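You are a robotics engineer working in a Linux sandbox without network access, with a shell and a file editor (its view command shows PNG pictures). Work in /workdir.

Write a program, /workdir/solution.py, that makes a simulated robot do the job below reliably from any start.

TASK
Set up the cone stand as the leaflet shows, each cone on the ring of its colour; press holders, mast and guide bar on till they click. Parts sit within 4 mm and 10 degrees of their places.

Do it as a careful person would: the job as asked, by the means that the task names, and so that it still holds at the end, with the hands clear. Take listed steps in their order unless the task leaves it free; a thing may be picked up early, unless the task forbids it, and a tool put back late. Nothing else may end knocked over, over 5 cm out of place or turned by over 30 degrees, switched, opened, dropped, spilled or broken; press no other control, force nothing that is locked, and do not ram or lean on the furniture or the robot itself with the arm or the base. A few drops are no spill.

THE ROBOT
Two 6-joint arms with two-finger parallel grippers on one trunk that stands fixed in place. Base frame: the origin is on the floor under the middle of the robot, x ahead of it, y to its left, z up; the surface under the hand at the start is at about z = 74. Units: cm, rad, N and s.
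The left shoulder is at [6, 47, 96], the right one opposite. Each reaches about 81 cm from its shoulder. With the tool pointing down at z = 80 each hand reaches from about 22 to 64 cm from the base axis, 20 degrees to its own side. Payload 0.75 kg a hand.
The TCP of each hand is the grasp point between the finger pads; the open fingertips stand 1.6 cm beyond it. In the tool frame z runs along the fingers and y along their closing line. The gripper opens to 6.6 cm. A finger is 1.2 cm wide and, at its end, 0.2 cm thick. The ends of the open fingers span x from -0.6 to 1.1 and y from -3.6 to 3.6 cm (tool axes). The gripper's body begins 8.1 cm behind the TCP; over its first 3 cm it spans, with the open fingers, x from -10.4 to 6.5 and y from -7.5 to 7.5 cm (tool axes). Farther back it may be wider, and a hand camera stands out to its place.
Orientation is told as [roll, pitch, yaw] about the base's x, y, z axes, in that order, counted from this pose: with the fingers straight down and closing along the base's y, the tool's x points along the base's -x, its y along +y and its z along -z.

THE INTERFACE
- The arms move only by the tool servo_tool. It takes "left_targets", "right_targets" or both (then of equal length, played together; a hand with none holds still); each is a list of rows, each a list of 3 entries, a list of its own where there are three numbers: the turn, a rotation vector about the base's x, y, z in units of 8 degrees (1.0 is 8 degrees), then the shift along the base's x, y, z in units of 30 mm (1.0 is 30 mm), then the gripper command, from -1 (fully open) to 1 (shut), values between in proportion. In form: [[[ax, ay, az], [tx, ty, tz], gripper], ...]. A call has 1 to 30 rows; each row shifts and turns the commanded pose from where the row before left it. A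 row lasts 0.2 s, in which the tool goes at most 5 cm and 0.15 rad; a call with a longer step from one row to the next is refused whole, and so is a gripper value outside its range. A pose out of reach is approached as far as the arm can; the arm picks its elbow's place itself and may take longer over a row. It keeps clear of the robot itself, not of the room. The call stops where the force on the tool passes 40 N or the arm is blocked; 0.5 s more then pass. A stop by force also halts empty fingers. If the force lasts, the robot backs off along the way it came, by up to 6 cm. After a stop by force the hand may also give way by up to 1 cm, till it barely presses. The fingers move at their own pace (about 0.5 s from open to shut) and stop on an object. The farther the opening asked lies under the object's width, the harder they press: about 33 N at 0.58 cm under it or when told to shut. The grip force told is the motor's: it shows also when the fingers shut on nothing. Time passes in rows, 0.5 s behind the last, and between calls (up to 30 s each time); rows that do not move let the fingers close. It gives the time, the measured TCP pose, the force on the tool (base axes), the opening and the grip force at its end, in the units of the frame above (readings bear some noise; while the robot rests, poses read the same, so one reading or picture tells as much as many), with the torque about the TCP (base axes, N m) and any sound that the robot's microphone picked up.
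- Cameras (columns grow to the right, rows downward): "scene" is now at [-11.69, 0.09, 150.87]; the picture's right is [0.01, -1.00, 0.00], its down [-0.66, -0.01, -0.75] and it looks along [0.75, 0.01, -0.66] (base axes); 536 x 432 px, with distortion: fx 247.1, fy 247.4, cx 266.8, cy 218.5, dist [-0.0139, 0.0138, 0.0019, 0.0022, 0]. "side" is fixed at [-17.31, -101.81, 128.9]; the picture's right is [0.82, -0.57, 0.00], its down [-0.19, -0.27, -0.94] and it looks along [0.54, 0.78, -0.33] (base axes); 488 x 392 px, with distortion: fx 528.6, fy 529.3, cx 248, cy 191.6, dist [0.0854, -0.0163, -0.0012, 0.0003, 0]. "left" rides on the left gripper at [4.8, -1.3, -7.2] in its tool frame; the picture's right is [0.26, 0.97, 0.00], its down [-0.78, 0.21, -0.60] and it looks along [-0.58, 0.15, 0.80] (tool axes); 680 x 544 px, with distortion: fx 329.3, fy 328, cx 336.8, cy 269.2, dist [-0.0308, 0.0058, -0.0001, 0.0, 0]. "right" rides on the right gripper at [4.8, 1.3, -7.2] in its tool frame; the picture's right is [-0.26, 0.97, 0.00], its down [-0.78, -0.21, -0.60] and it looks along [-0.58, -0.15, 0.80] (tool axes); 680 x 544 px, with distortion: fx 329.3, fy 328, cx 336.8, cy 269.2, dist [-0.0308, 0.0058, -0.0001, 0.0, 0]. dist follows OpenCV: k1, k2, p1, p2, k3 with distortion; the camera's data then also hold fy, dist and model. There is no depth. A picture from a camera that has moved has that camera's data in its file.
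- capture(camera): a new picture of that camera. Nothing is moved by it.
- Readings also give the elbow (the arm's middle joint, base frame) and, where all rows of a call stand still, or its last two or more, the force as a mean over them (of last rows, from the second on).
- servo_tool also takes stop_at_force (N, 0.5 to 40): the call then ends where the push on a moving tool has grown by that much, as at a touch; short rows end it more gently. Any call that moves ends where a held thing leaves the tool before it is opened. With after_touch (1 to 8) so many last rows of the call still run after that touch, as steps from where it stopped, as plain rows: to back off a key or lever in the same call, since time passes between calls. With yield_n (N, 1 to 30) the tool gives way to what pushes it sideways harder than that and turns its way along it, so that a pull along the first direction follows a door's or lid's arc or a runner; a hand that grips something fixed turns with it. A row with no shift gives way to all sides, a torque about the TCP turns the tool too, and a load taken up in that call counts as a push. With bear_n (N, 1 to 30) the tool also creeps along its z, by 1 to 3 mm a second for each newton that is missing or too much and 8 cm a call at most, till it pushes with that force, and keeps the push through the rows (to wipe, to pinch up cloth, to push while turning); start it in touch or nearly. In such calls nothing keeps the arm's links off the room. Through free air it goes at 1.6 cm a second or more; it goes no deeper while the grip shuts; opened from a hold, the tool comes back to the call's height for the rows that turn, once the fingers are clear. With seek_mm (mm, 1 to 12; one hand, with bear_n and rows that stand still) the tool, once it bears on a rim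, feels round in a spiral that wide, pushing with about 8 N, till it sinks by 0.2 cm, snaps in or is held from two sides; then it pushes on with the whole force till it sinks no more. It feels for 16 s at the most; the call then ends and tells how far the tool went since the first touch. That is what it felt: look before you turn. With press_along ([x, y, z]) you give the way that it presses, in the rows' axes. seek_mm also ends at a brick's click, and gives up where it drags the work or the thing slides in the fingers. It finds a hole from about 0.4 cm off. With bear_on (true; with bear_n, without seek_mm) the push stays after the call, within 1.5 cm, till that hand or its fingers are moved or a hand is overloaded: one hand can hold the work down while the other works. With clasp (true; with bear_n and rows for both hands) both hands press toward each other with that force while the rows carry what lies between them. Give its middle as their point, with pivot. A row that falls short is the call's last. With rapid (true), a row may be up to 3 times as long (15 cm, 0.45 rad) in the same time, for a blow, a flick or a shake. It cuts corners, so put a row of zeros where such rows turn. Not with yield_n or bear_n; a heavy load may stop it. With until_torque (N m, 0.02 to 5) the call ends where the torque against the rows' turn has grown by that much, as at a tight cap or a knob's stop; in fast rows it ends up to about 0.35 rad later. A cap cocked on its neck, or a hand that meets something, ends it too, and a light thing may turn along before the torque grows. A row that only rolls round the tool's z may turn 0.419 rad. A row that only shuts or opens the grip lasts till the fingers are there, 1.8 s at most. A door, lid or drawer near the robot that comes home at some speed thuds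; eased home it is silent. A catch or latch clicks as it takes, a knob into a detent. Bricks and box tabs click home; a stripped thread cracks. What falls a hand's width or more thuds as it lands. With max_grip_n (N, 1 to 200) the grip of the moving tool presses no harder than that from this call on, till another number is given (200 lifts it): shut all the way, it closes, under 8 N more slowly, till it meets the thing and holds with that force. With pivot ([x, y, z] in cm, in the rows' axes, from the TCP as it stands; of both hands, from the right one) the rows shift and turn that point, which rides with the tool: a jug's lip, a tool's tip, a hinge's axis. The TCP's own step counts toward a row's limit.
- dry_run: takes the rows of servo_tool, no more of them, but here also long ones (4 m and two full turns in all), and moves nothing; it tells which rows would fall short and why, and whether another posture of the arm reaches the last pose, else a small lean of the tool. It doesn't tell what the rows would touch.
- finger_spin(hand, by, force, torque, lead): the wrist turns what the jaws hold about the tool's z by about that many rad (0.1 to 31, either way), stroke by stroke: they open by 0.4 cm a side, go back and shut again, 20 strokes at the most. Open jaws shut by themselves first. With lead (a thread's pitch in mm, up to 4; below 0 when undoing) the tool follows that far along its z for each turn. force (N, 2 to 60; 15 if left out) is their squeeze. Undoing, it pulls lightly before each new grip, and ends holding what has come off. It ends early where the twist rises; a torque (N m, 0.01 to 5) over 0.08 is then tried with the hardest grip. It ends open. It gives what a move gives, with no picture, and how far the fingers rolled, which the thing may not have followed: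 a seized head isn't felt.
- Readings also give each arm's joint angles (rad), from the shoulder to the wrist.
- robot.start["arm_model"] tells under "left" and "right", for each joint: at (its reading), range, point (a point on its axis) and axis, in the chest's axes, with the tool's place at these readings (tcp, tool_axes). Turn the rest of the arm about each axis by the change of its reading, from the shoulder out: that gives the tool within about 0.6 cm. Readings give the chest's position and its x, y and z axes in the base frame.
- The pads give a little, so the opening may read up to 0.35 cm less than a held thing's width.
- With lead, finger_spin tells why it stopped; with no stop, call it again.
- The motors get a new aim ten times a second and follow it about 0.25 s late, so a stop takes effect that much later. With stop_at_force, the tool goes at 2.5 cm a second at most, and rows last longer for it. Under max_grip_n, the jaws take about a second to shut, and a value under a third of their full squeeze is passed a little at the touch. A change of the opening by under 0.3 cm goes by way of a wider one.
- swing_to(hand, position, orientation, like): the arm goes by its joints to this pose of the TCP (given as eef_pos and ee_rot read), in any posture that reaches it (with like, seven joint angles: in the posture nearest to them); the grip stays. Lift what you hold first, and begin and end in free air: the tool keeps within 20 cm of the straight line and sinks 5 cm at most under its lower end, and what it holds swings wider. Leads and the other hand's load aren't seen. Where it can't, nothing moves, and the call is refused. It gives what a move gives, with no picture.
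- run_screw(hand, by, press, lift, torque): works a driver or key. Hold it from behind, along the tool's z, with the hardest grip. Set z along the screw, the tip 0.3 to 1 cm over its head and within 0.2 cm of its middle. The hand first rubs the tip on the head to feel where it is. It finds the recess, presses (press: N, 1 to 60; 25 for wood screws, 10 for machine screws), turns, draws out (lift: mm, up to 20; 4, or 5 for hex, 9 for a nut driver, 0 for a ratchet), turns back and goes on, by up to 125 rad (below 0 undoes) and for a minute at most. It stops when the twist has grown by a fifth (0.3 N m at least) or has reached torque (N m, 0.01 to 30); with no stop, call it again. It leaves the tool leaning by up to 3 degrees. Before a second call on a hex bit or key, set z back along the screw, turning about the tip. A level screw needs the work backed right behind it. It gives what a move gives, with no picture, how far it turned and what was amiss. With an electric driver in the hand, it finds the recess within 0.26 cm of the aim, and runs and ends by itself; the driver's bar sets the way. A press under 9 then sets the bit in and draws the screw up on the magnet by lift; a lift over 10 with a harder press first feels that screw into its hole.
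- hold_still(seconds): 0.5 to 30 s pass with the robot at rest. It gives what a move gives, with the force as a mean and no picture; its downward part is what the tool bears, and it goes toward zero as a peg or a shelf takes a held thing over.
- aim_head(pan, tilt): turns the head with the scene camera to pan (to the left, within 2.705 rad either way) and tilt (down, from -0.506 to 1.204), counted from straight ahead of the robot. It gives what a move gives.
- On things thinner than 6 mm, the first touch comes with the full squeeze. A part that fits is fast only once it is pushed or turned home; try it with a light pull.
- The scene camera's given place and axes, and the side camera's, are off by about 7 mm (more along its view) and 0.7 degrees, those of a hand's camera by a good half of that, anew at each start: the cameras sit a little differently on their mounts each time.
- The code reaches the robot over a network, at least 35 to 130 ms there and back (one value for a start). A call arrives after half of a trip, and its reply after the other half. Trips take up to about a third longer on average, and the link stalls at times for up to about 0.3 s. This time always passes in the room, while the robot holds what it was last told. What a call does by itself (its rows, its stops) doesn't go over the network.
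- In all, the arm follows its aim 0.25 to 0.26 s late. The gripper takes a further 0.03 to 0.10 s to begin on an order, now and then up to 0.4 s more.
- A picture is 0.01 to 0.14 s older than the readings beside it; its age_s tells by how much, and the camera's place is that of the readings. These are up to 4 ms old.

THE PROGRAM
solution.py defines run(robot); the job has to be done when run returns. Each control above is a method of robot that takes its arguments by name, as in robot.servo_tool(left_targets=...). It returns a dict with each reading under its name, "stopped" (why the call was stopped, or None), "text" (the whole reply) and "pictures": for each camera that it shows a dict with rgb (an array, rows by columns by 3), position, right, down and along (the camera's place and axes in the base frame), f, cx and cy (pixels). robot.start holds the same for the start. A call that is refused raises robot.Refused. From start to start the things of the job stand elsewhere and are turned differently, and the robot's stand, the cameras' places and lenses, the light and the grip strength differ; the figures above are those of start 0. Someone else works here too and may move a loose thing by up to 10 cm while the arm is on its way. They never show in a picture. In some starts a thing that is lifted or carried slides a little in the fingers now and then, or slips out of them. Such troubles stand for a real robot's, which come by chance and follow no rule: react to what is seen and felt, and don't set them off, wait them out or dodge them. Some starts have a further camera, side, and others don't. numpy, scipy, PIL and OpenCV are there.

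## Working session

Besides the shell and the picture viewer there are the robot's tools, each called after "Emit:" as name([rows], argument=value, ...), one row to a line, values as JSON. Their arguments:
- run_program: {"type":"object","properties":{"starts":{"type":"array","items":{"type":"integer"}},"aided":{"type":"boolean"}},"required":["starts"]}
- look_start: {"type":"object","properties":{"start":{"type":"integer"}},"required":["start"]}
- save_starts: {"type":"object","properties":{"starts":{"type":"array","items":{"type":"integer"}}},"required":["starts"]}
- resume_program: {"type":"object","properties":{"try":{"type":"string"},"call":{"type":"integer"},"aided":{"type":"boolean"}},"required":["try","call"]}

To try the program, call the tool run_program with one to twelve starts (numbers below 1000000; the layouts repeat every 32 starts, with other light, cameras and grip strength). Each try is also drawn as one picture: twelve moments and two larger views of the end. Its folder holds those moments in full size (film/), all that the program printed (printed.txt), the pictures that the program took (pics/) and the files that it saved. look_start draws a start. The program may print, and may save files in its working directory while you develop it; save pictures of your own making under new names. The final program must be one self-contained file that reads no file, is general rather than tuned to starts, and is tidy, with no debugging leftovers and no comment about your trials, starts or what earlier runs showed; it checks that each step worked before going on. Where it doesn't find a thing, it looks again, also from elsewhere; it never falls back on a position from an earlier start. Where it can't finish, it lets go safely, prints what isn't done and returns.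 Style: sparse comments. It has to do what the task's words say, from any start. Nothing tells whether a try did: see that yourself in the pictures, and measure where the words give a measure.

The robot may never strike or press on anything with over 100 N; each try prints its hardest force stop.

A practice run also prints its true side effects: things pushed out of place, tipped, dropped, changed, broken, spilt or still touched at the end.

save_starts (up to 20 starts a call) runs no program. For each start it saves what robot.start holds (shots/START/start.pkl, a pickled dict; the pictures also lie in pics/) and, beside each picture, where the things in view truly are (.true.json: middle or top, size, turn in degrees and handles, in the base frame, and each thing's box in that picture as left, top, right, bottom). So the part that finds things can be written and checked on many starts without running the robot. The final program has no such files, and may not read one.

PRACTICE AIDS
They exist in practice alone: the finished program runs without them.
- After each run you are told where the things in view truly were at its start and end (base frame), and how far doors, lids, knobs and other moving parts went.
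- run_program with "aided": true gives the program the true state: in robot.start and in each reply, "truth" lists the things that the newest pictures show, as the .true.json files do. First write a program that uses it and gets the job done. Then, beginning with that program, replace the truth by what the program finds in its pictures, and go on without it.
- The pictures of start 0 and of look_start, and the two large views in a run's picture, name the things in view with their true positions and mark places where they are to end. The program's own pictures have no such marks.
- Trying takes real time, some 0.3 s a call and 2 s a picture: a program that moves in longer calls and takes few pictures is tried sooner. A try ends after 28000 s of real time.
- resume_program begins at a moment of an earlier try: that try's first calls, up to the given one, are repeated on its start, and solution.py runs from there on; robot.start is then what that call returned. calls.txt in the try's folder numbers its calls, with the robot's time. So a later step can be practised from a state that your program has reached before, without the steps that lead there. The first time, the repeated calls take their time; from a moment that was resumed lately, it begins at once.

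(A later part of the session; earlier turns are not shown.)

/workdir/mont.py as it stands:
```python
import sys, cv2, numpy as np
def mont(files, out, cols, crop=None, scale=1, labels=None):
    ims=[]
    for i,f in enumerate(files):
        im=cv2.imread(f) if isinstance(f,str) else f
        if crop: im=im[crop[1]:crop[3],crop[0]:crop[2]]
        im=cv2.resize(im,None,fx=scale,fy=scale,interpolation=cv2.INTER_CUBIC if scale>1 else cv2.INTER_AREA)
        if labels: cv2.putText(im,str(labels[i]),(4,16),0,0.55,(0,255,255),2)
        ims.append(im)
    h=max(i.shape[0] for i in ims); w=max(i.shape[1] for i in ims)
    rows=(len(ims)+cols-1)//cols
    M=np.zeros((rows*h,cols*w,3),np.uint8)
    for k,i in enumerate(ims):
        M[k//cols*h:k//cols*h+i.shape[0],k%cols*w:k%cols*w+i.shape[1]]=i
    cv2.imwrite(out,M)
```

```bash
cd /workdir
cat > kin.py <<'E'
import numpy as np, cv2
from scipy.spatial.transform import Rotation as Rot
np.set_printoptions(precision=2,suppress=True,linewidth=170)
R0=np.diag([-1.,1,-1])
def rv(v): return cv2.Rodrigues(np.asarray(v,float))[0]
def lg(R): return Rot.from_matrix(R).as_rotvec()
def Ry(a): c,s=np.cos(a),np.sin(a); return np.array([[c,0,s],[0,1,0],[-s,0,c]])
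def Rz(a): c,s=np.cos(a),np.sin(a); return np.array([[c,-s,0],[s,c,0],[0,0,1]])
L1,A1,L2,L3=30.585,0.19596,30.0,19.97
def fk(h,q):
    s=1 if h=='right' else -1
    Z=Rz(s*q[0]); F=Z@Ry(q[1]+q[2]); R=F@Rz(s*q[3])@Ry(q[4])@Rz(s*q[5])
    return np.array([5.99,-47*s,96])+L1*(Z@Ry(q[1]+A1))[:,2]+L2*F[:,2]+L3*R[:,2],R
def ik(h,p,R,near=None):
    s=1 if h=='right' else -1
    w=p-L3*R[:,2]-np.array([5.99,-47*s,96]); az=np.arctan2(w[1],w[0]); d=np.linalg.norm(w)
    if d>L1+L2: return None
    e=np.pi-np.arccos((L1*L1+L2*L2-d*d)/(2*L1*L2))
    a=np.arccos(w[2]/d)-np.arctan2(L2*np.sin(e),L1+L2*np.cos(e))
    q1=a-A1; q2=e+A1
    W=(Rz(az)@Ry(q1+q2)).T@R
    S=[]
    for sg in (1,-1):
        q4=sg*np.arccos(np.clip(W[2,2],-1,1))
        S.append(np.array([s*az,q1,q2,s*np.arctan2(sg*W[1,2],sg*W[0,2]),q4,s*np.arctan2(sg*W[2,1],-sg*W[2,0])]))
    if near is None: return S[0]
    return min(S,key=lambda q:np.abs(q-near).sum())
def rdpose(rd,h): return np.array(rd[h+'_eef_pos'],float), Rot.from_euler('xyz',rd[h+'_ee_rot']).as_matrix()@R0
def rdq(rd,h): return np.delete(np.array(rd[h+'_joint angles']),2)
class Cam:
    def __init__(s,pic):
        s.p=np.array(pic['position'],float); M=np.array([pic['right'],pic['down'],pic['along']],float).T
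        u,_,v=np.linalg.svd(M); s.R=u@v
        s.K=np.array([[pic['f'],0,pic['cx']],[0,pic.get('fy',pic['f']),pic['cy']],[0,0,1.]]); s.d=np.array(pic.get('dist',[0]*5),float)
    def pix(s,C):
        x=C[...,0]/C[...,2]; y=C[...,1]/C[...,2]; r=x*x+y*y; k1,k2,p1,p2,k3=s.d
        g=1+r*(k1+r*(k2+r*k3))
        return np.stack([s.K[0,0]*(x*g+2*p1*x*y+p2*(r+2*x*x))+s.K[0,2],s.K[1,1]*(y*g+p1*(r+2*y*y)+2*p2*x*y)+s.K[1,2]],-1)
    def proj(s,X): return s.pix((np.asarray(X)-s.p)@s.R)
    def rays(s,uv):
        n=cv2.undistortPoints(np.asarray(uv,float).reshape(-1,1,2),s.K,s.d).reshape(-1,2)
        return np.c_[n,np.ones(len(n))]@s.R.T
    def onz(s,uv,z):
        r=s.rays(uv); return s.p+r*((z-s.p[2])/r[:,2])[:,None]
E
python3 - <<'E'
from kin import *
import pickle
M,am=pickle.load(open('runs/005_start25/moves.pkl','rb'))
for i in [1,2,3,5,8,15,16,95,96,97]:
    h,(pc,Rc),rd=M[i]; p,R=rdpose(rd,h); q=rdq(rd,h); p2,R2=fk(h,q)
    qi=ik(h,p,R,q); qc=ik(h,pc,Rc,q)
    print(h,p-p2,np.degrees(lg(R@R2.T)),(qi-q)*1000, np.degrees(qi-qc))
for r in ['005_start25','005_start5']:
  M,am=pickle.load(open(f'runs/{r}/moves.pkl','rb'))
  prev=None
  for i in range(20,20+70):
    h,(pc,Rc),rd=M[i]; p,R=rdpose(rd,h); q=rdq(rd,h)
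    if i==20: p0=p
    if r=='005_start25' and (i<44 or i>66): print(i,pc,p-p0,np.degrees(ik(h,p,R,q)),rd[h+'_contact_force'])
E
```

```text
left [-0.   -0.03 -0.03] [ 0.03 -0.01 -0.  ] [ 0.6   1.2  -1.12 -0.49  0.14  0.55] [-0.09 -0.44  0.87  0.09 -0.11 -0.21]
left [-0.01 -0.01 -0.06] [0.05 0.05 0.08] [ 0.18  1.45 -0.55  0.09  0.26  1.61] [-0.06 -0.42  0.94  0.58  0.02  0.12]
left [ 0.02 -0.01  0.06] [-0.04 -0.08  0.02] [ 0.05 -0.59 -0.62 -0.75 -0.18  0.58] [-0.12  1.45  0.04  1.42  0.51 -0.92]
left [0.06 0.01 0.04] [-0.07 -0.07 -0.09] [-1.32  0.22 -0.91  3.67 -0.91 -5.48] [-0.38 -0.56  1.18  2.46  0.4  -2.48]
left [-0.    0.01 -0.05] [-0.04  0.05 -0.09] [ -1.02   0.87   0.39  24.18   2.42 -24.83] [ -1.2    1.05  -1.49  85.52   6.89 -88.19]
left [ 0.02  0.03 -0.01] [-0.11  0.06  0.03] [-1.    0.36  0.43 -3.99  1.42  5.38] [  -0.84   -0.93   16.92  174.6     3.03 -338.66]
left [-0.02 -0.05  0.01] [-0.07 -0.07 -0.  ] [ 1.25  0.81 -0.5   1.66  1.94 -0.99] [  -1.66    3.57   -3.12   -3.61    2.51 -161.28]
right [ 0.07 -0.03  0.02] [ 0.03 -0.04 -0.11] [-0.82  0.57 -1.34 -0.76 -0.35  1.32] [-0.06 -0.17  0.92  0.9  -0.13 -0.49]
right [-0.02  0.05 -0.05] [ 0.06  0.   -0.04] [ 0.7   0.61  0.98  0.93 -2.48  0.28] [-0.33  1.87 -0.38  0.99  0.67 -0.54]
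right [ 0.01  0.02 -0.02] [ 0.07 -0.04  0.04] [ -0.14   0.87   0.1   52.42  -0.08 -52.66] [ -1.06   1.2   -1.39  57.11   4.87 -59.52]
20 [49.   8.5 90. ] [0. 0. 0.] [  35.2    41.     71.73   23.48   48.65 -123.46] [-0.3, -0.5, 1.7]
21 [49.2  8.5 90. ] [-0.05  0.04 -0.44] [  35.21   41.46   71.67   23.43   48.68 -123.5 ] [-4.3, 2.8, 1.2]
22 [49.4  8.5 90. ] [ 0.1   0.05 -0.46] [  35.12   41.69   71.28   23.37   48.82 -123.39] [-4.2, 2.8, 0.4]
23 [49.6  8.5 90. ] [ 0.35 -0.05 -0.4 ] [  35.01   42.18   70.26   23.36   49.37 -123.4 ] [-4.7, 2.6, 0.0]
24 [49.8  8.5 90. ] [ 0.51  0.02 -0.38] [  34.86   42.32   69.95   23.32   49.53 -123.35] [-4.2, 2.2, 0.9]
25 [50.   8.5 90. ] [ 0.62 -0.05 -0.38] [  34.84   42.61   69.4    23.28   49.82 -123.37] [-3.8, 2.9, 0.4]
26 [50.   8.5 90. ] [ 0.69  0.01 -0.4 ] [  34.72   42.68   69.32   23.39   49.89 -123.39] [-3.7, 2.2, 0.5]
27 [49.8  8.5 90. ] [ 0.69  0.01 -0.41] [  34.72   42.69   69.32   23.39   49.88 -123.4 ] [1.1, 0.1, 0.4]
28 [49.6  8.5 90. ] [ 0.6  0.1 -0.6] [  34.73   42.67   69.71   23.37   49.66 -123.44] [1.4, -1.0, 0.9]
29 [49.4  8.5 90. ] [ 0.45  0.18 -0.92] [  34.78   42.65   70.35   23.4    49.17 -123.49] [2.6, -1.4, 0.0]
30 [49.2  8.5 90. ] [ 0.25  0.37 -1.3 ] [  34.76   42.64   71.06   23.43   48.89 -123.59] [3.6, -1.9, -0.9]
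31 [49.   8.5 90. ] [-0.07  0.37 -1.63] [  34.98   42.61   71.68   23.33   48.63 -123.48] [4.5, -3.1, -0.8]
32 [48.8  8.5 90. ] [-0.33  0.42 -1.83] [  35.11   42.44   72.38   23.38   48.31 -123.41] [4.8, -3.7, -0.6]
33 [48.6  8.5 90. ] [-0.52  0.38 -1.82] [  35.25   42.19   72.82   23.45   48.11 -123.48] [5.2, -3.8, -1.2]
34 [48.4  8.5 90. ] [-0.74  0.35 -1.79] [  35.4    41.88   73.36   23.51   47.9  -123.56] [5.6, -2.7, -1.3]
35 [48.2  8.5 90. ] [-0.87  0.4  -1.8 ] [  35.46   41.53   74.07   23.64   47.36 -123.5 ] [4.5, -3.5, -1.7]
36 [48.   8.5 90. ] [-1.1   0.43 -1.8 ] [  35.59   41.17   74.74   23.67   47.08 -123.49] [5.1, -3.6, -1.5]
37 [48.   8.5 90. ] [-1.13  0.43 -1.81] [  35.6    41.11   74.9    23.74   46.94 -123.56] [4.9, -4.0, -1.9]
38 [48.2  8.5 90. ] [-1.13  0.42 -1.79] [  35.61   41.1    74.87   23.73   46.97 -123.53] [1.3, -1.3, -2.4]
39 [48.4  8.5 90. ] [-1.01  0.29 -1.52] [  35.64   41.12   74.3    23.6    47.35 -123.5 ] [-1.2, 0.9, -1.2]
40 [48.6  8.5 90. ] [-0.79  0.1  -1.09] [  35.6    41.09   73.61   23.75   47.65 -123.65] [-2.6, 1.1, 0.3]
41 [48.8  8.5 90. ] [-0.54  0.09 -0.77] [  35.42   41.11   72.97   23.75   48.09 -123.63] [-3.5, 2.1, -0.5]
42 [49.   8.5 90. ] [-0.31 -0.02 -0.43] [  35.4    41.09   72.36   23.58   48.29 -123.5 ] [-3.7, 1.9, 0.1]
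43 [49.   8.5 90. ] [-0.29 -0.03 -0.42] [  35.4    41.13   72.28   23.56   48.34 -123.47] [-3.3, 2.2, 0.3]
67 [49.   8.5 90.4] [-0.26  0.06 -1.21] [  35.32   42.21   71.65   23.37   48.77 -123.33] [1.6, -2.1, -1.4]
68 [49.   8.5 90.8] [-0.38  0.14 -1.26] [  35.3    42.22   71.65   23.3    49.19 -123.16] [1.3, -1.3, -2.3]
69 [49.   8.5 91.2] [-0.45  0.17 -0.91] [  35.31   41.9    71.47   23.06   49.88 -122.75] [2.0, -1.5, -1.9]
70 [49.   8.5 91.6] [-0.49  0.21 -0.67] [  35.28   41.71   71.29   22.97   50.45 -122.61] [0.0, -0.6, -2.0]
71 [49.   8.5 92. ] [-0.51  0.23 -0.27] [  35.26   41.26   71.33   22.92   50.73 -122.48] [0.4, -0.5, -2.5]
72 [49.   8.5 92. ] [-0.48  0.22 -0.17] [  35.29   41.21   71.22   22.75   50.82 -122.34] [1.5, -0.8, -2.3]
73 [49.   8.5 91.6] [-0.43  0.2  -0.12] [  35.26   41.18   71.23   22.85   50.69 -122.37] [1.4, -1.7, -0.6]
74 [49.   8.5 91.2] [-0.31  0.12 -0.04] [  35.32   41.12   71.25   22.77   50.22 -122.45] [1.8, -0.8, -0.8]
75 [49.   8.5 90.8] [-0.2   0.04  0.01] [  35.3    41.07   71.37   23.03   49.68 -122.82] [2.9, -1.4, 0.0]
76 [49.   8.5 90.4] [-0.05 -0.04  0.06] [  35.29   41.07   71.4    23.21   49.13 -123.11] [1.7, -0.6, 0.0]
77 [49.   8.5 90. ] [-0.09  0.   -0.18] [  35.29   41.11   71.83   23.35   48.63 -123.37] [1.3, -1.8, 1.4]
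78 [49.   8.5 89.6] [-0.05 -0.04 -0.39] [  35.28   41.31   71.95   23.6    48.17 -123.89] [1.5, -0.1, 1.5]
79 [49.   8.5 89.2] [-0.05 -0.02 -0.8 ] [  35.28   41.61   72.23   23.78   47.59 -124.08] [0.4, 0.7, 1.0]
80 [49.   8.5 88.8] [-0.02 -0.03 -1.26] [  35.24   42.08   72.32   24.07   47.11 -124.32] [0.0, 0.1, 1.7]
81 [49.   8.5 88.4] [-0.06 -0.02 -1.65] [  35.26   42.36   72.62   24.28   46.58 -124.63] [0.0, -0.1, 1.3]
82 [49.   8.5 88. ] [-0.04 -0.04 -2.  ] [  35.25   42.75   72.6    24.48   46.28 -124.99] [0.7, -0.3, 2.0]
83 [49.   8.5 88. ] [-0.04 -0.03 -2.02] [  35.24   42.76   72.63   24.5    46.25 -125.02] [0.3, -0.3, 1.2]
84 [49.   8.5 88.4] [-0.08 -0.02 -2.07] [  35.25   42.8    72.63   24.48   46.34 -124.98] [1.2, -1.1, 0.4]
85 [49.   8.5 88.8] [-0.21  0.07 -2.15] [  35.23   42.84   72.59   24.35   46.86 -124.56] [0.5, 0.6, -1.1]
86 [49.   8.5 89.2] [-0.33  0.16 -2.19] [  35.27   42.8    72.62   24.02   47.24 -124.23] [-0.8, 0.0, -2.0]
87 [49.   8.5 89.6] [-0.46  0.27 -2.2 ] [  35.24   42.71   72.73   23.93   47.65 -124.  ] [0.2, -1.1, -1.9]
88 [49.   8.5 90. ] [-0.44  0.25 -2.04] [  35.22   42.78   72.21   23.75   48.36 -123.82] [0.2, -0.1, -1.7]
89 [ 35.  35. 100.] [-13.78  26.26   9.75] [ 12.23   0.93 112.    17.35  72.02 -95.63] [3.8, -0.6, 0.4]
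```

```bash
cd /workdir; cat > ringcal.py <<'E'
from kin import *
import pickle
from scipy.optimize import least_squares
from scipy.ndimage import map_coordinates
def classes(rgb):
    hsv=cv2.cvtColor(cv2.GaussianBlur(rgb,(0,0),0.8),cv2.COLOR_RGB2HSV_FULL).astype(float)
    h=hsv[...,0]*360/256; s=hsv[...,1]/255; v=hsv[...,2]
    return [(h>40)&(h<65)&(s>.5)&(v>120),(h>90)&(h<170)&(s>.35)&(v>50),((h>345)|(h<12))&(s>.55)&(v>80),(h>195)&(h<245)&(s>.35)&(v>60)],(s<.3)&(v>130)
YS=np.array([11.6,4.6,-4.6,-11.6])
def coarse(cam,rgb,B):
    cl,wh=classes(rgb); a=np.linspace(0,2*np.pi,24,endpoint=False); C=np.c_[np.cos(a),np.sin(a),0*a]
    best=(-1,)
    H,W=wh.shape
    for roll in np.radians(np.arange(-8,9,2)):
        c2=Cam.__new__(Cam); c2.__dict__=dict(cam.__dict__); c2.R=cam.R@Rz(roll)
        sh=np.stack(np.meshgrid(np.arange(-60,61,3),np.arange(-60,61,3)),-1).reshape(-1,1,2); sc=0
        for k in range(4):
            for r,m in ((2.7,cl[k]),(1.3,wh)):
                uv=np.round(c2.proj(B+[0,YS[k],0]+r*C)+sh).astype(int)
                ok=(uv[...,0]>=0)&(uv[...,0]<W)&(uv[...,1]>=0)&(uv[...,1]<H)
                sc=sc+(m[uv[...,1].clip(0,H-1),uv[...,0].clip(0,W-1)]&ok).sum(1)*(1 if r>2 else .4)
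        i=np.argmax(sc)
        if sc[i]>best[0]: best=(sc[i],c2,sh[i,0])
    _,c2,sh=best
    u=c2.proj(B); r0=c2.rays(u)[0]; r1=c2.rays(u+sh)[0]
    w=np.cross(r1/np.linalg.norm(r1),r0/np.linalg.norm(r0)); c2.R=rv(w)@c2.R
    return c2,best[0]
def edges(cam,rgb,B,ys,ri,ro,rng):
    cl,wh=classes(rgb); W=cv2.GaussianBlur(rgb.astype(np.float32),(0,0),0.7).min(2)
    a=np.linspace(0,2*np.pi,60,endpoint=False); C=np.c_[np.cos(a),np.sin(a),0*a]; T=np.c_[-np.sin(a),np.cos(a),0*a]
    out=[]
    s=np.arange(-rng-3,rng+3.1,.5)
    for k in range(4):
        for j,(r,sg) in enumerate(((ri,-1),(ro,1))):
            X=B+[0,ys[k],0]+r*C; u=cam.proj(X); t=cam.proj(X+.01*T)-u; n=np.c_[t[:,1],-t[:,0]]; n/=np.linalg.norm(n,axis=1)[:,None]
            n*=np.sign(((cam.proj(X+.01*C)-u)*n).sum(1))[:,None]*sg
            P=u[:,None]+n[:,None]*s[None,:,None]
            f=lambda im,o:map_coordinates(im.astype(np.float32),[P[...,1],P[...,0]],order=o,cval=0)
            pr=f(W,1); g=pr[:,8:-4]-pr[:,4:-8]; ok=(f(cl[k],0)[:,1:-11]>0)&(f(wh,0)[:,11:-1]>0)
            g2=g*ok; i=g2.argmax(1).clip(1,g.shape[1]-2); ar=np.arange(len(i))
            a0,b0,c0=g[ar,i-1],g[ar,i],g[ar,i+1]; off=s[6:-6][i]+.5*np.clip(.5*(a0-c0)/(a0-2*b0+c0-1e-6),-1,1)
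            for m in np.where(g2[ar,i]>20)[0]: out.append((k,j,*(u[m]+n[m]*off[m])))
    return np.array(out).reshape(-1,4)
def resid(cam,E,B,ys,ri,ro):
    X=cam.onz(E[:,2:],B[2]); c=B+np.c_[0*E[:,0],ys[E[:,0].astype(int)],0*E[:,0]]
    d=X-c; r=np.linalg.norm(d,axis=1); rr=np.where(E[:,1]>0,ro,ri); d/=r[:,None]
    P=c+d*rr[:,None]; u=cam.proj(P); t=cam.proj(P+.01*np.c_[-d[:,1],d[:,0],0*r])-u; n=np.c_[t[:,1],-t[:,0]]; n/=np.linalg.norm(n,axis=1)[:,None]
    return ((E[:,2:]-u)*n).sum(1)
def moved(cam,x):
    c=Cam.__new__(Cam); c.__dict__=dict(cam.__dict__); c.p=cam.p+x[:3]; c.R=rv(x[3:6])@cam.R; return c
def solve(pic,B,geo=(YS,1.95,3.35)):
    cam=Cam(pic); rgb=pic['rgb']; c,sc=coarse(cam,rgb,B)
    for rng in (10,6,3,2):
        E=edges(c,rgb,B,*geo,rng)
        if len(E)<40: return None,E,9
        r=least_squares(lambda x:np.r_[resid(moved(c,x),E,B,*geo),x[:3],x[3:]*10],np.zeros(6),loss='soft_l1',f_scale=.5); c=moved(c,r.x)
    return c,E,np.median(np.abs(r.fun))
if __name__=='__main__':
    L=pickle.load(open('runs/005_start25/log.pkl','rb')); B=np.array([53,.5,77.3]); V=[]
    for l in L:
        c,E,e=solve(l['pic'],B)
        if c is not None and len(E)>200: V.append((c,E))
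    V=V[:14]
    def f(x):
        ys=np.array([11.6,x[0],-x[0],-11.6])
        return np.concatenate([resid(moved(c,x[3+6*i:9+6*i]),E,B,ys,x[1],x[2]) for i,(c,E) in enumerate(V)])
    r=least_squares(f,np.r_[4.6,1.95,3.35,np.zeros(6*len(V))],loss='soft_l1',f_scale=.5,max_nfev=15)
    print(len(V),r.x[:3].round(3).tolist(),np.median(np.abs(r.fun)))
E
time python3 ringcal.py
```

```text
14 [4.639, 2.022, 3.272] 0.11695874392852676
real	0m32.075s
user	0m33.188s
sys	0m0.452s
```

```bash
cd /workdir; cat > a2.py <<'E'
from ringcal import *
geo=(np.array([11.5,4.6,-4.6,-11.5]),2.005,3.245)
OUT=[]
for run,B in (('004_start0',[58,.5,77.3]),('005_start25',[53,.5,77.3]),('005_start5',[48,.5,77.3])):
    L=pickle.load(open(f'runs/{run}/log.pkl','rb')); B=np.array(B)
    for i,l in enumerate(L):
        h=l['cam']
        if h not in('left','right'): continue
        c,E,e=solve(l['pic'],B,geo)
        if c is None or len(E)<150 or e>.3: continue
        c0=Cam(l['pic']); p,R=rdpose(l['rd'],h); D=c.R@c0.R.T; pt=c.p+D@(p-c0.p); q=ik(h,p,R,rdq(l['rd'],h)); qt=ik(h,pt,D@R,q)
        print(run[4:],i,h,len(E),'q',np.degrees(q).round(0),'dp',pt-p,'dR(tool)',np.degrees(R.T@lg(D)).round(1),'dq',np.degrees(qt-q).round(1))
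        OUT.append((run,i,h,c.p,c.R,B))
pickle.dump(OUT,open('pnp.pkl','wb'))
E
python3 a2.py
```

```text
start0 0 left 170 q [47. 17. 71.  0. 93. 47.] dp [ 1.18 -1.01 -1.38] dR(tool) [ 1.4  1.3 -2.8] dq [-1.   3.2 -2.2  1.9 -1.1  1.9]
start0 1 left 332 q [ 48.  22.  78. -25.  55.  48.] dp [ 0.61 -0.6  -1.25] dR(tool) [ 1.1  0.9 -3.7] dq [-0.7  2.  -1.1  1.8 -1.3  2.4]
start0 3 left 230 q [39. 37. 61. -1. 71.  9.] dp [ 0.54 -0.92 -0.81] dR(tool) [ 1.8  0.3 -3.4] dq [-0.3  2.7 -3.3  1.9  0.6  2.5]
start0 4 left 280 q [43. 47. 56. -4. 59. 14.] dp [ 0.5  -0.54 -0.59] dR(tool) [ 1.6  0.4 -3.6] dq [-0.5  2.3 -3.3  2.2  0.9  2. ]
start0 5 left 287 q [42. 39. 67.  0. 74. 21.] dp [ 0.77 -0.89 -0.73] dR(tool) [ 1.8  0.5 -3.3] dq [-0.5  2.9 -3.8  1.9  0.7  2.3]
start0 6 left 233 q [41. 44. 70.  1. 66. 30.] dp [ 0.86 -0.83 -0.4 ] dR(tool) [ 1.7  0.9 -3.5] dq [-0.7  2.7 -4.4  2.1  1.6  2.1]
start0 12 right 234 q [44. 30. 68. -0. 82. 34.] dp [ 0.63  0.38 -1.67] dR(tool) [-1.9  0.8 -0.3] dq [-1.   1.9  0.1  2.1 -2.3 -1.6]
start0 13 right 216 q [41. 44. 68. -0. 68. 31.] dp [ 0.59  0.31 -1.12] dR(tool) [-1.9  0.7  0.3] dq [-0.9  2.1 -1.6  2.1 -0.8 -1.4]
start0 14 right 356 q [52. 51. 54.  0. 75. 41.] dp [ 0.82 -0.08 -1.2 ] dR(tool) [-1.8  1.1 -0. ] dq [-1.4  1.8 -1.1  2.1 -1.1 -2. ]
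start25 0 left 381 q [46. 38. 54.  0. 89. 46.] dp [ 0.53 -0.44 -1.61] dR(tool) [ 0.6 -0.  -3. ] dq [-0.2  1.7  0.1  0.4 -2.2  2.8]
start25 1 left 277 q [46. 48. 46.  1. 87. 16.] dp [ 0.36 -0.41 -1.39] dR(tool) [ 0.3 -0.3 -3. ] dq [-0.1  1.6 -0.4  0.2 -1.6  2.9]
start25 2 left 335 q [46. 41. 63. -1. 58.  6.] dp [ 0.35 -0.41 -1.23] dR(tool) [ 0.2 -0.4 -3.2] dq [-0.   1.7 -0.6  0.2 -1.5  3.1]
start25 3 left 346 q [41. 34. 82.  1. 36.  0.] dp [ 0.32 -0.61 -1.07] dR(tool) [ 0.1 -0.4 -3.2] dq [ 0.3  1.9 -1.1  0.  -1.3  3.4]
start25 4 left 273 q [44. 36. 77.  3. 28. -3.] dp [ 0.33 -0.4  -1.1 ] dR(tool) [ 0.1 -0.4 -3.2] dq [ 0.   1.7 -0.7  0.2 -1.4  3. ]
start25 5 left 248 q [ 42.  40.  56.  12.  57. -23.] dp [ 0.18 -0.4  -1.37] dR(tool) [-0.1 -0.4 -3.2] dq [ 0.2  1.1  0.7  0.3 -2.3  2.8]
start25 6 left 306 q [ 37.  39.  65.  24.  59. -52.] dp [ 0.09 -0.52 -1.25] dR(tool) [-0.5 -0.4 -3.1] dq [ 0.4  1.2  0.5  0.3 -2.3  2.8]
start25 7 left 303 q [ 43.  28.  99.  78.   4. -81.] dp [ 0.53 -0.33 -1.07] dR(tool) [-0.6  0.1 -3.2] dq [ 0.1  2.1 -1.4 10.5 -0.8 -7.2]
start25 8 left 314 q [ 43.  28. 100.  85.   4. -88.] dp [ 0.52 -0.33 -1.06] dR(tool) [-0.7  0.1 -3.1] dq [ 0.2  2.1 -1.4 10.2 -0.8 -7. ]
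start25 9 left 315 q [ 43.  28. 100.  83.   3. -86.] dp [ 0.54 -0.3  -1.07] dR(tool) [-0.7  0.2 -3.2] dq [ 0.1  2.1 -1.4 10.5 -0.8 -7.3]
start25 10 left 317 q [ 43.  28. 100.  84.   3. -86.] dp [ 0.53 -0.34 -1.06] dR(tool) [-0.7  0.1 -3.2] dq [ 0.2  2.1 -1.4 12.9 -0.8 -9.6]
start25 11 left 316 q [ 43.  28. 100.  81.   3. -83.] dp [ 0.53 -0.34 -1.06] dR(tool) [-0.7  0.1 -3.2] dq [ 0.1  2.1 -1.4 11.4 -0.8 -8.1]
start25 12 left 209 q [  35.   35.   77.   40.   49. -120.] dp [ 0.14 -0.38 -1.2 ] dR(tool) [-0.6  0.2 -3.3] dq [ 0.3  1.3  0.3  0.9 -2.   2.2]
start25 13 left 218 q [  44.   29.  106.  176.   19. -163.] dp [ 0.4  -0.37 -1.12] dR(tool) [-0.4  0.7 -3.2] dq [ 0.1  2.1 -1.7  0.8 -0.4  2.4]
start25 14 left 223 q [  44.   29.  106.  176.   18. -160.] dp [ 0.42 -0.39 -1.1 ] dR(tool) [-0.4  0.7 -3.2] dq [ 0.1  2.1 -1.7  0.5 -0.5  2.7]
start25 17 left 332 q [ 39.  39.  63.  17.  75. -66.] dp [ 0.15 -0.51 -1.3 ] dR(tool) [-0.4 -0.4 -3.1] dq [ 0.3  1.3  0.2  0.3 -2.   2.9]
start25 18 right 358 q [47. 40. 50. -0. 90. 47.] dp [-0.21  1.36 -0.85] dR(tool) [-2.5 -2.4  1.8] dq [ 1.2 -1.   3.4 -0.1 -5.9  3. ]
start25 19 right 314 q [47. 50. 42.  0. 88. 17.] dp [-0.33  1.19 -0.66] dR(tool) [-1.1 -3.6  1.8] dq [ 1.1 -2.   5.2 -0.1 -6.9  2.9]
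start25 20 right 380 q [47. 42. 61. -2. 58.  8.] dp [-0.45  1.05 -0.2 ] dR(tool) [-0.7 -3.7  1.9] dq [ 1.1 -1.4  3.8 -0.4 -6.2  3.3]
start25 21 right 377 q [42. 35. 80. -1. 36.  2.] dp [-0.47  1.08  0.07] dR(tool) [-0.2 -3.8  2. ] dq [ 1.3 -0.8  2.8 -1.4 -5.7  4.3]
start25 22 right 237 q [45. 38. 74.  1. 29. -0.] dp [-0.66  0.73  0.07] dR(tool) [-0.1 -3.8  2.1] dq [ 1.1 -1.1  3.7 -1.8 -6.4  4.6]
start25 23 right 213 q [ 43.  42.  53.  11.  58. -21.] dp [-0.44  0.63 -0.35] dR(tool) [ 1.  -3.8  1.9] dq [ 0.8 -2.5  6.5  0.5 -8.   1.7]
start25 24 right 278 q [ 38.  40.  62.  24.  59. -51.] dp [-0.14  0.62 -0.36] dR(tool) [ 2.6 -2.8  1.9] dq [ 0.8 -1.7  4.8  1.2 -6.9  0.8]
start25 25 right 284 q [ 44.  30.  97.  67.   3. -69.] dp [-0.11 -0.32 -0.28] dR(tool) [ 3.6 -1.4  1.9] dq [  1.4  -0.1   1.8 -20.4  -5.7  23.1]
start25 26 right 308 q [ 44.  29.  98.  73.   3. -75.] dp [-0.13 -0.45 -0.41] dR(tool) [ 3.7 -0.7  2. ] dq [  1.4  -0.1   1.7 -17.4  -5.4  20.3]
start25 27 right 312 q [ 44.  29.  98.  76.   2. -78.] dp [-0.14 -0.47 -0.43] dR(tool) [ 3.7 -0.6  2.1] dq [  1.4  -0.1   1.7 -19.7  -5.3  22.7]
start25 28 right 313 q [ 44.  29.  98.  75.   3. -77.] dp [-0.13 -0.45 -0.47] dR(tool) [ 3.7 -0.5  2.1] dq [  1.4  -0.1   1.6 -16.1  -5.3  19. ]
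start25 29 right 314 q [ 44.  29.  98.  77.   3. -78.] dp [-0.13 -0.47 -0.48] dR(tool) [ 3.7 -0.5  2.1] dq [  1.4  -0.1   1.6 -19.5  -5.3  22.4]
start25 30 right 204 q [  36.   37.   75.   39.   49. -118.] dp [ 0.12  0.31 -0.39] dR(tool) [3.3 1.  2. ] dq [ 0.6 -0.9  3.2  2.2 -5.5 -0.1]
start25 31 right 373 q [  45.   30.  104.  174.   17. -163.] dp [-1.4  -0.26 -1.68] dR(tool) [1.2 3.  2.1] dq [ 1.4  0.1  1.7  5.9 -1.5 -2.9]
start25 32 right 376 q [  44.   30.  104.  174.   18. -159.] dp [-1.39 -0.27 -1.67] dR(tool) [1.4 2.9 2.1] dq [ 1.4  0.1  1.7  5.9 -1.5 -3. ]
start25 35 right 321 q [ 41.  43.  57.  14.  77. -60.] dp [-0.09  0.99 -0.49] dR(tool) [ 2.9 -2.4  1.8] dq [ 0.7 -1.5  4.   0.7 -6.4  1.7]
start5 0 left 375 q [50. 30. 68.  0. 82. 50.] dp [ 0.06 -0.68 -0.5 ] dR(tool) [-0.3 -0.3 -4.3] dq [ 0.6  1.5 -1.5 -0.4  0.1  4.9]
start5 1 left 257 q [50. 38. 64.  1. 79. 20.] dp [-0.14 -0.5  -0.3 ] dR(tool) [-0.6 -0.3 -4.3] dq [ 0.7  0.8 -0.8 -0.6  0.   5.1]
start5 2 left 322 q [50. 33. 76. -3. 52. 11.] dp [-0.41 -0.28 -0.29] dR(tool) [-0.5 -0.2 -4.2] dq [ 0.8  0.   0.6 -1.  -0.7  5.6]
start5 3 left 346 q [45. 27. 93. -3. 32.  7.] dp [-0.52 -0.41 -0.28] dR(tool) [-0.4 -0.2 -4.2] dq [ 1.   0.1  0.5 -1.9 -0.6  6.8]
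start5 4 left 282 q [48. 30. 88. -4. 23.  6.] dp [-0.64 -0.1  -0.5 ] dR(tool) [-0.4 -0.2 -4.2] dq [ 0.9 -0.2  1.5 -2.8 -1.4  7.5]
start5 5 left 246 q [ 45.  31.  71.  11.  50. -20.] dp [-0.6   0.03 -0.63] dR(tool) [-0.7 -0.1 -4.2] dq [ 0.7 -0.8  2.6 -1.  -2.3  5.2]
start5 6 left 305 q [ 41.  30.  78.  25.  52. -51.] dp [-0.37  0.07 -0.55] dR(tool) [-0.6 -0.  -4.1] dq [ 0.4 -0.5  2.  -0.1 -2.   4.1]
start5 7 left 295 q [ 47.  22. 107.  67.   3. -70.] dp [-0.56 -0.17 -0.54] dR(tool) [-0.3 -0.1 -4. ] dq [  0.9   0.3   0.9  27.8  -1.2 -23.2]
start5 8 left 303 q [ 47.  22. 107.  73.   3. -76.] dp [-0.54 -0.18 -0.53] dR(tool) [-0.3 -0.2 -4.1] dq [  0.9   0.3   0.9  34.6  -1.  -29.9]
start5 9 left 304 q [ 47.  22. 107.  71.   2. -73.] dp [-0.53 -0.19 -0.55] dR(tool) [-0.3 -0.2 -4.2] dq [  0.9   0.4   0.9  49.2  -0.9 -44.4]
start5 10 left 305 q [ 47.  22. 107.  75.   2. -77.] dp [-0.53 -0.19 -0.55] dR(tool) [-0.3 -0.2 -4.1] dq [  0.9   0.3   0.9  49.   -0.8 -44.3]
start5 11 left 299 q [ 47.  22. 107.  75.   2. -77.] dp [-0.53 -0.2  -0.53] dR(tool) [-0.3 -0.2 -4.2] dq [  0.9   0.3   0.9  46.7  -0.9 -42. ]
start5 12 left 212 q [  40.   28.   87.   37.   45. -118.] dp [-0.05  0.3  -0.56] dR(tool) [-0.5  0.1 -4.2] dq [-0.2 -0.1  1.6  1.2 -1.5  2.6]
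start5 13 left 189 q [  47.   24.  114.  175.   19. -165.] dp [-0.61 -0.25 -0.6 ] dR(tool) [-0.3 -0.2 -4.1] dq [1.1 0.6 0.7 3.9 1.4 1. ]
start5 14 left 203 q [  47.   24.  114.  175.   19. -161.] dp [-0.61 -0.25 -0.6 ] dR(tool) [-0.1 -0.2 -4.1] dq [1.  0.6 0.7 3.2 1.4 1.6]
start5 17 left 392 q [ 45.  37.  67.  11.  76. -56.] dp [-0.06 -0.05 -0.31] dR(tool) [-0.7  0.1 -4.3] dq [ 0.3 -0.2  1.  -0.5 -1.3  4.5]
start5 18 right 352 q [51. 32. 65.  0. 83. 51.] dp [ 0.57  0.71 -1.49] dR(tool) [ 1.1 -2.1  1.1] dq [ 0.9  2.2 -0.9 -2.4 -1.8  2.4]
start5 19 right 296 q [51. 40. 61.  0. 80. 21.] dp [ 0.44  0.71 -1.27] dR(tool) [ 2.  -1.1  1. ] dq [ 1.   2.4 -1.8 -2.3 -0.8  2.4]
start5 20 right 335 q [51. 35. 74. -4. 53. 13.] dp [ 0.3   0.87 -1.08] dR(tool) [ 1.7 -0.6  0.1] dq [ 1.   2.4 -2.  -2.6 -0.5  2.7]
start5 21 right 314 q [46. 29. 91. -5. 31. 10.] dp [ 0.14  1.2  -0.87] dR(tool) [ 0.9 -0.5 -0.6] dq [ 1.3  2.3 -2.  -3.  -0.5  3.2]
start5 22 right 257 q [49. 31. 85. -5. 25.  8.] dp [-0.03  1.09 -0.91] dR(tool) [ 0.6 -0.5 -0.6] dq [ 1.1  2.1 -1.6 -3.4 -0.7  3.3]
start5 23 right 231 q [ 46.  33.  68.  10.  50. -18.] dp [-0.01  0.87 -1.34] dR(tool) [ 1.5  0.2 -0.1] dq [ 1.3  1.8 -0.7 -2.6 -1.6  2.5]
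start5 24 right 293 q [ 42.  32.  77.  25.  52. -50.] dp [-0.12  0.92 -1.37] dR(tool) [ 1.1  1.2 -0.2] dq [ 1.5  1.9 -1.  -2.4 -1.5  2.4]
start5 25 right 263 q [ 50.  24. 108.  31.  -7. -28.] dp [-0.12  1.44 -0.78] dR(tool) [-0.6 -0.4 -0.9] dq [ 1.1  2.4 -2.1 -1.1 -0.8  1. ]
start5 26 right 375 q [ 51.  24. 121.  11. -26.  -7.] dp [-0.14  1.74 -0.58] dR(tool) [-1.4 -0.4 -0.5] dq [ 1.1  2.4 -2.7 -1.  -0.1  1. ]
start5 27 right 451 q [  64.   39.   65.  155.  -66. -108.] dp [ 0.63  0.56 -0.87] dR(tool) [ 0.3 -2.1  0.6] dq [ 0.4  2.1 -1.4 -2.5  0.7  2.2]
start5 28 right 319 q [  57.   40.   52.  175.  -88. -123.] dp [ 0.56  0.43 -1.44] dR(tool) [ 1.1 -2.3  1.3] dq [ 0.7  1.8 -0.3 -2.5  1.7  2.2]
start5 29 right 348 q [ 55.  35.  88. 135. -24. -90.] dp [ 0.15  1.02 -0.66] dR(tool) [-0.4 -0.8 -0.7] dq [ 0.7  2.1 -1.9 -2.9  0.1  2.6]
start5 30 right 270 q [  50.   34.   94.  168.   -9. -176.] dp [-0.15  1.17 -0.77] dR(tool) [ 0.1 -0.1 -0.9] dq [ 1.1  2.1 -2.2 -5.1 -0.2  4.9]
start5 31 right 325 q [ 56.  37.  83. 142. -34. -18.] dp [ 0.2   0.66 -0.75] dR(tool) [-1.5 -0.1 -0.4] dq [ 0.6  1.7 -1.  -3.7  0.6  3.4]
start5 32 right 244 q [ 51.  37.  78. 175. -36.   9.] dp [-0.06  0.5  -1.1 ] dR(tool) [-1.3  0.5 -0.4] dq [ 0.9  1.5 -0.3 -3.2  1.4  3. ]
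start5 33 right 305 q [ 52.  29. 102. 125.  -6.  61.] dp [-0.08  0.99 -1.03] dR(tool) [-0.   0.6 -0.4] dq [  0.9   2.3  -1.4 -15.2   0.   15.5]
start5 34 right 206 q [ 66.  30.  95.  96. -49.   9.] dp [ 0.25  1.07 -0.49] dR(tool) [-2.1  0.7  0.2] dq [ 0.3  2.  -1.2 -3.5  0.1  3.2]
start5 35 right 433 q [  62.   34.   78.  147.  -58. -103.] dp [ 0.58  0.8  -0.76] dR(tool) [ 0.1 -2.   0.3] dq [ 0.5  2.3 -1.7 -2.6  0.5  2.4]
```

```bash
cd /workdir
cat > ov.py <<'E'
from ringcal import *
geo=(np.array([11.5,4.6,-4.6,-11.5]),2.005,3.245)
def circ(c,r,ax=2,n=48):
    a=np.linspace(0,2*np.pi,n+1); P=np.zeros((n+1,3)); i,j=[(1,2),(0,2),(0,1)][ax]; P[:,i]=r*np.cos(a); P[:,j]=r*np.sin(a); return P+c
def rect(c,a,b): return np.array([[a,b,0],[a,-b,0],[-a,-b,0],[-a,b,0],[a,b,0]])+c
def draw(cam,rgb,curves,box,z,rot=True,gain=1):
    x0,y0,x1,y1=box
    im=cv2.resize(rgb[y0:y1,x0:x1,::-1],None,fx=z,fy=z,interpolation=cv2.INTER_CUBIC)
    if gain!=1: im=(255*(im/255.)**(1/gain)).astype(np.uint8)
    for C in curves:
        C=np.array(C,float)
        if len(C)<10: C=np.concatenate([np.linspace(C[i],C[i+1],8) for i in range(len(C)-1)])
        u=(cam.proj(C)-[x0,y0]+.5)*z-.5
        cv2.polylines(im,[np.round(u*16).astype(np.int32)],False,(255,0,255),1,cv2.LINE_AA,4)
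    return cv2.rotate(im,cv2.ROTATE_180) if rot else im
def around(cam,X,w,h):
    u=cam.proj(np.array(X,float)).astype(int); return max(0,u[0]-w//2),max(0,u[1]-h//2),u[0]+w//2,u[1]+h//2
E
python3 - <<'E'
from ov import *
from mont import mont
L=pickle.load(open('runs/004_start0/log.pkl','rb')); B=np.array([58,.5,77.3]); ims=[]
for i in (4,14):
    c,E,e=solve(L[i]['pic'],B,geo)
    cur=[rect(B,4.6,15.5),rect(B-[0,0,2],4.6,15.5)]+[circ(B+[0,y,4],.3) for y in geo[0]]+[circ(B+[0,y,0],.3) for y in geo[0]]+[rect(B+[0,0,2.4],1.0,1.2),rect(B,1.0,1.2),rect(B+[0,0,2.4],.5,.6)]
    ims.append(draw(c,L[i]['pic']['rgb'],cur,(60,60,640,290) if i==4 else (160,330,680,520),3.3))
mont(ims,'v/a.png',1)
E
```

```text
(no output)
```

View /workdir/v/a.png

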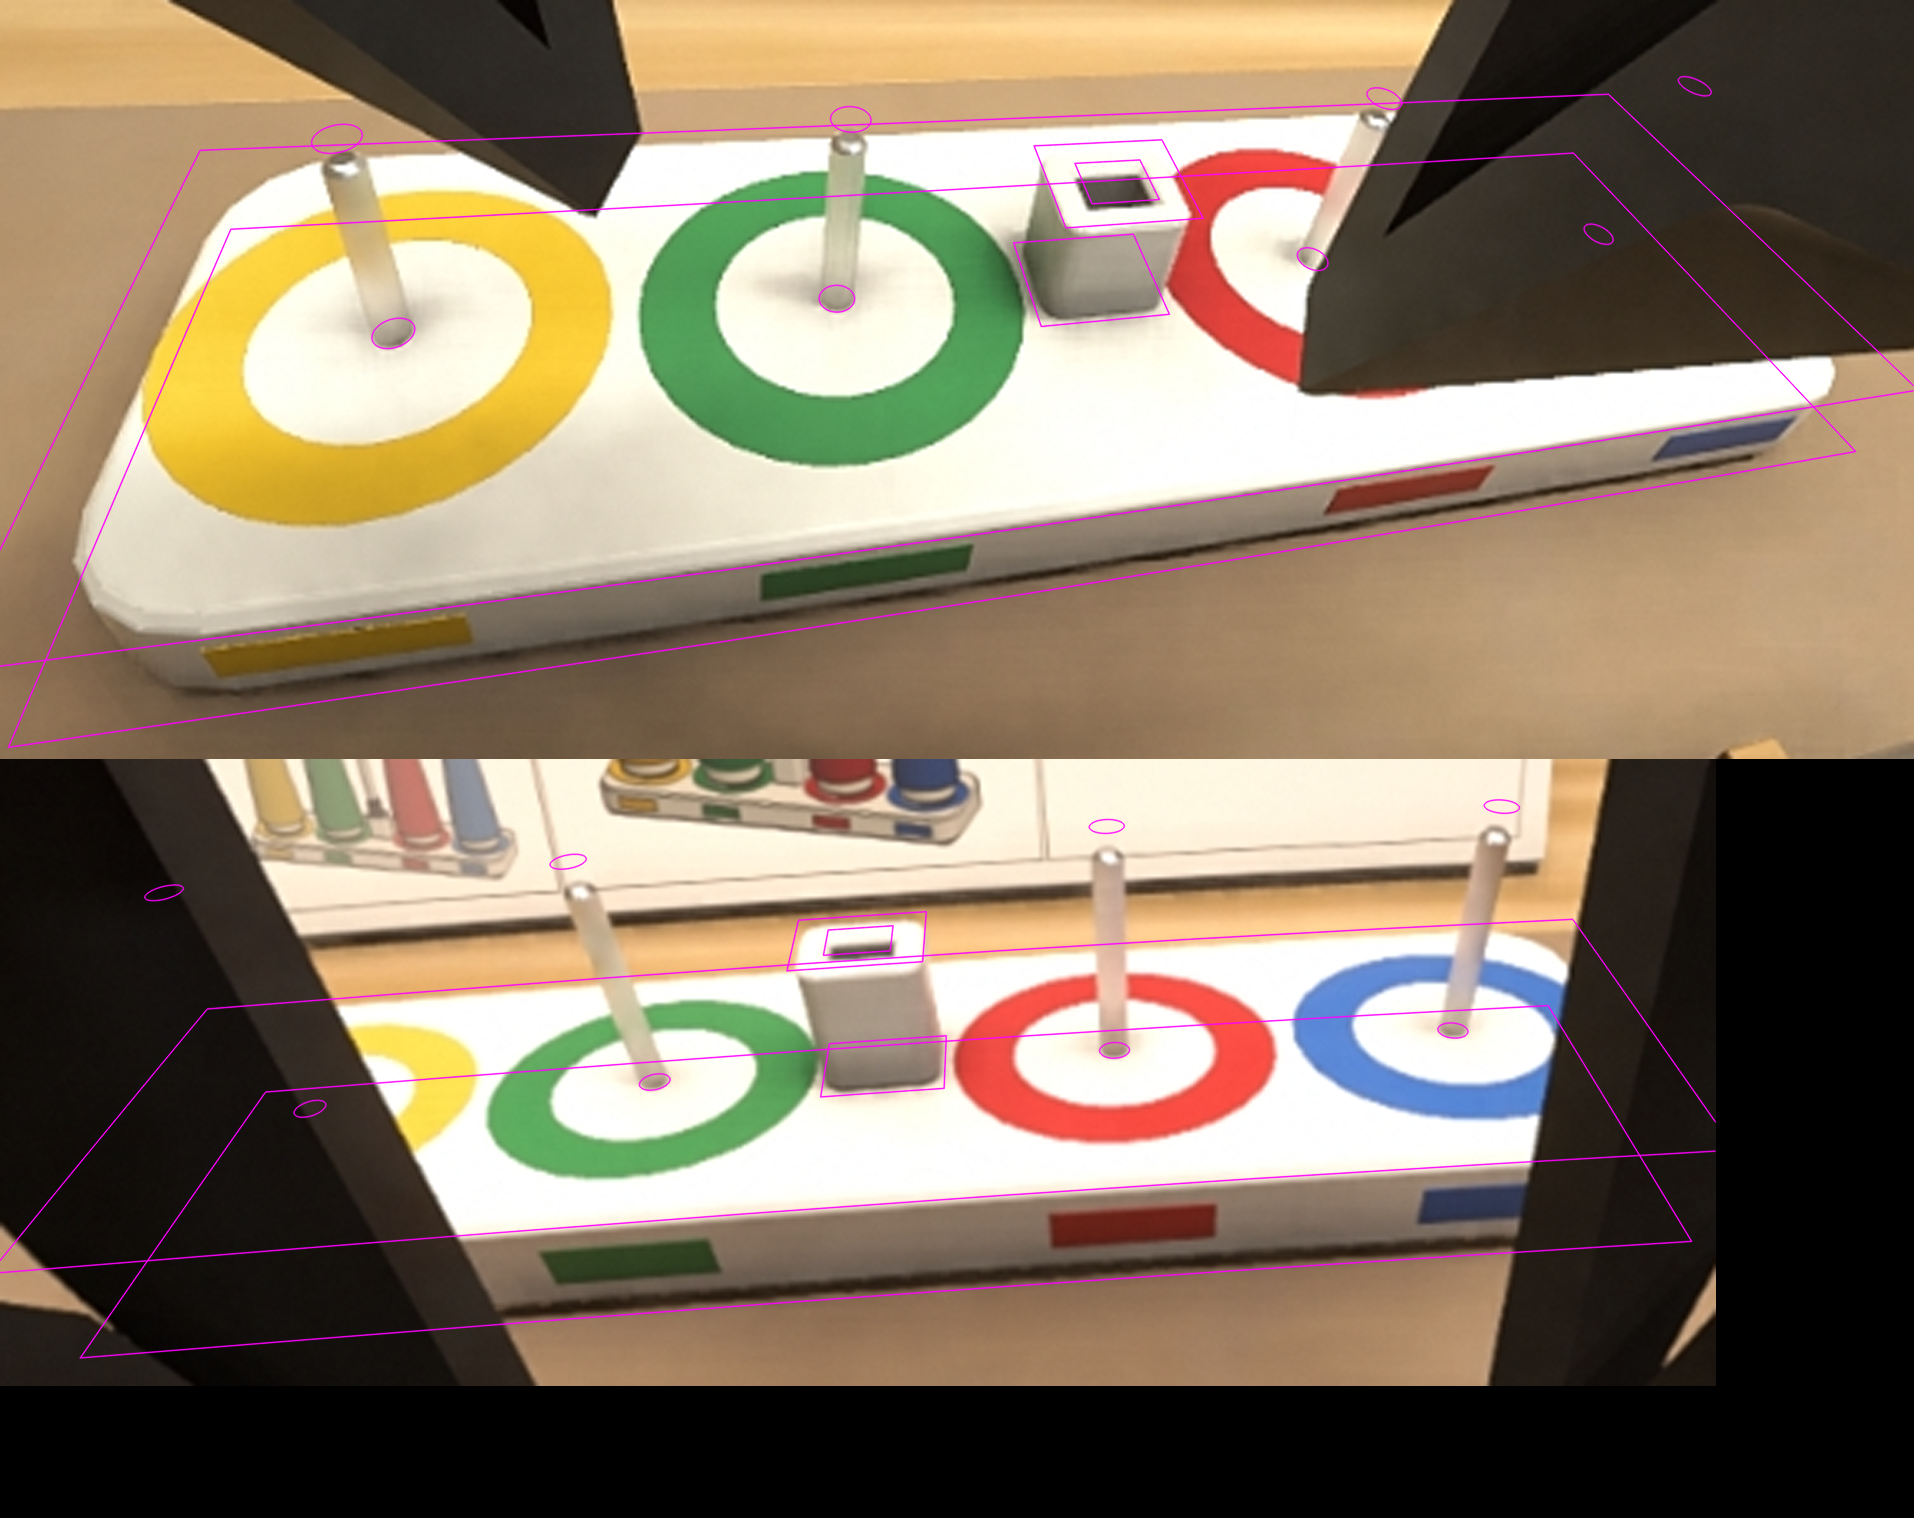

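```bash
cd /workdir; cat >> ov.py <<'E'
geo=(np.array([12,4.8,-4.8,-12.]),2.092,3.386)
def ortho(cam,rgb,O,U,V,ur,vr,z=60,gain=1,grid=1.0):
    O,U,V=map(lambda a:np.array(a,float),(O,U,V))
    uu,vv=np.meshgrid(np.arange(ur[0],ur[1],1/z),np.arange(vr[1],vr[0],-1/z))
    m=cam.proj(O+uu[...,None]*U+vv[...,None]*V).astype(np.float32)
    im=cv2.remap(np.ascontiguousarray(rgb[...,::-1]),m[...,0],m[...,1],cv2.INTER_CUBIC)
    if gain!=1: im=(255*(im/255.)**(1/gain)).astype(np.uint8)
    o=im.copy()
    for u in np.arange(np.ceil(ur[0]/grid)*grid,ur[1],grid):
        x=int(round((u-ur[0])*z)); cv2.line(o,(x,0),(x,im.shape[0]),(255,0,255),1); cv2.putText(im,f'{u:g}',(x+2,12),0,.4,(255,255,0),1);cv2.putText(o,f'{u:g}',(x+2,12),0,.4,(255,255,0),1)
    for v in np.arange(np.ceil(vr[0]/grid)*grid,vr[1],grid):
        y=int(round((vr[1]-v)*z)); cv2.line(o,(0,y),(im.shape[1],y),(255,0,255),1); cv2.putText(im,f'{v:g}',(2,y-2),0,.4,(255,255,0),1);cv2.putText(o,f'{v:g}',(2,y-2),0,.4,(255,255,0),1)
    return cv2.addWeighted(im,.6,o,.4,0)
E
python3 - <<'E'
from ov import *
from mont import mont
L=pickle.load(open('runs/004_start0/log.pkl','rb')); B=np.array([58,.5,77.3]); ims=[]
c,E,e=solve(L[4]['pic'],B,geo); rgb=L[4]['pic']['rgb']
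c2,E,e=solve(L[14]['pic'],B,geo); rgb2=L[14]['pic']['rgb']
c3,E,e=solve(L[6]['pic'],B,geo); rgb3=L[6]['pic']['rgb']
ims.append(ortho(c,rgb,B,[0,-1,0],[1,0,0],(-16.5,8),(-5.5,5.5),40))
ims.append(ortho(c3,rgb3,B,[0,-1,0],[1,0,0],(-16.5,8),(-5.5,5.5),40))
ims.append(ortho(c2,rgb2,B,[0,-1,0],[0,0,1],(-6,13.5),(-1,4.5),50))
ims.append(ortho(c,rgb,B,[0,-1,0],[0,0,1],(-13.5,6),(-1,4.5),50))
ims.append(ortho(c2,rgb2,B-[4.6,0,0],[0,-1,0],[0,0,1],(-7,12.5),(-3,3),50))
ims.append(ortho(c3,rgb3,B-[4.6,0,0],[0,-1,0],[0,0,1],(-16,3.5),(-3,3),50))
cv2.imwrite('v/a.png',np.vstack([np.hstack([i[:,:970] for i in ims[k:k+2]]) for k in (0,2,4)]))
E
```

```text
(no output)
```

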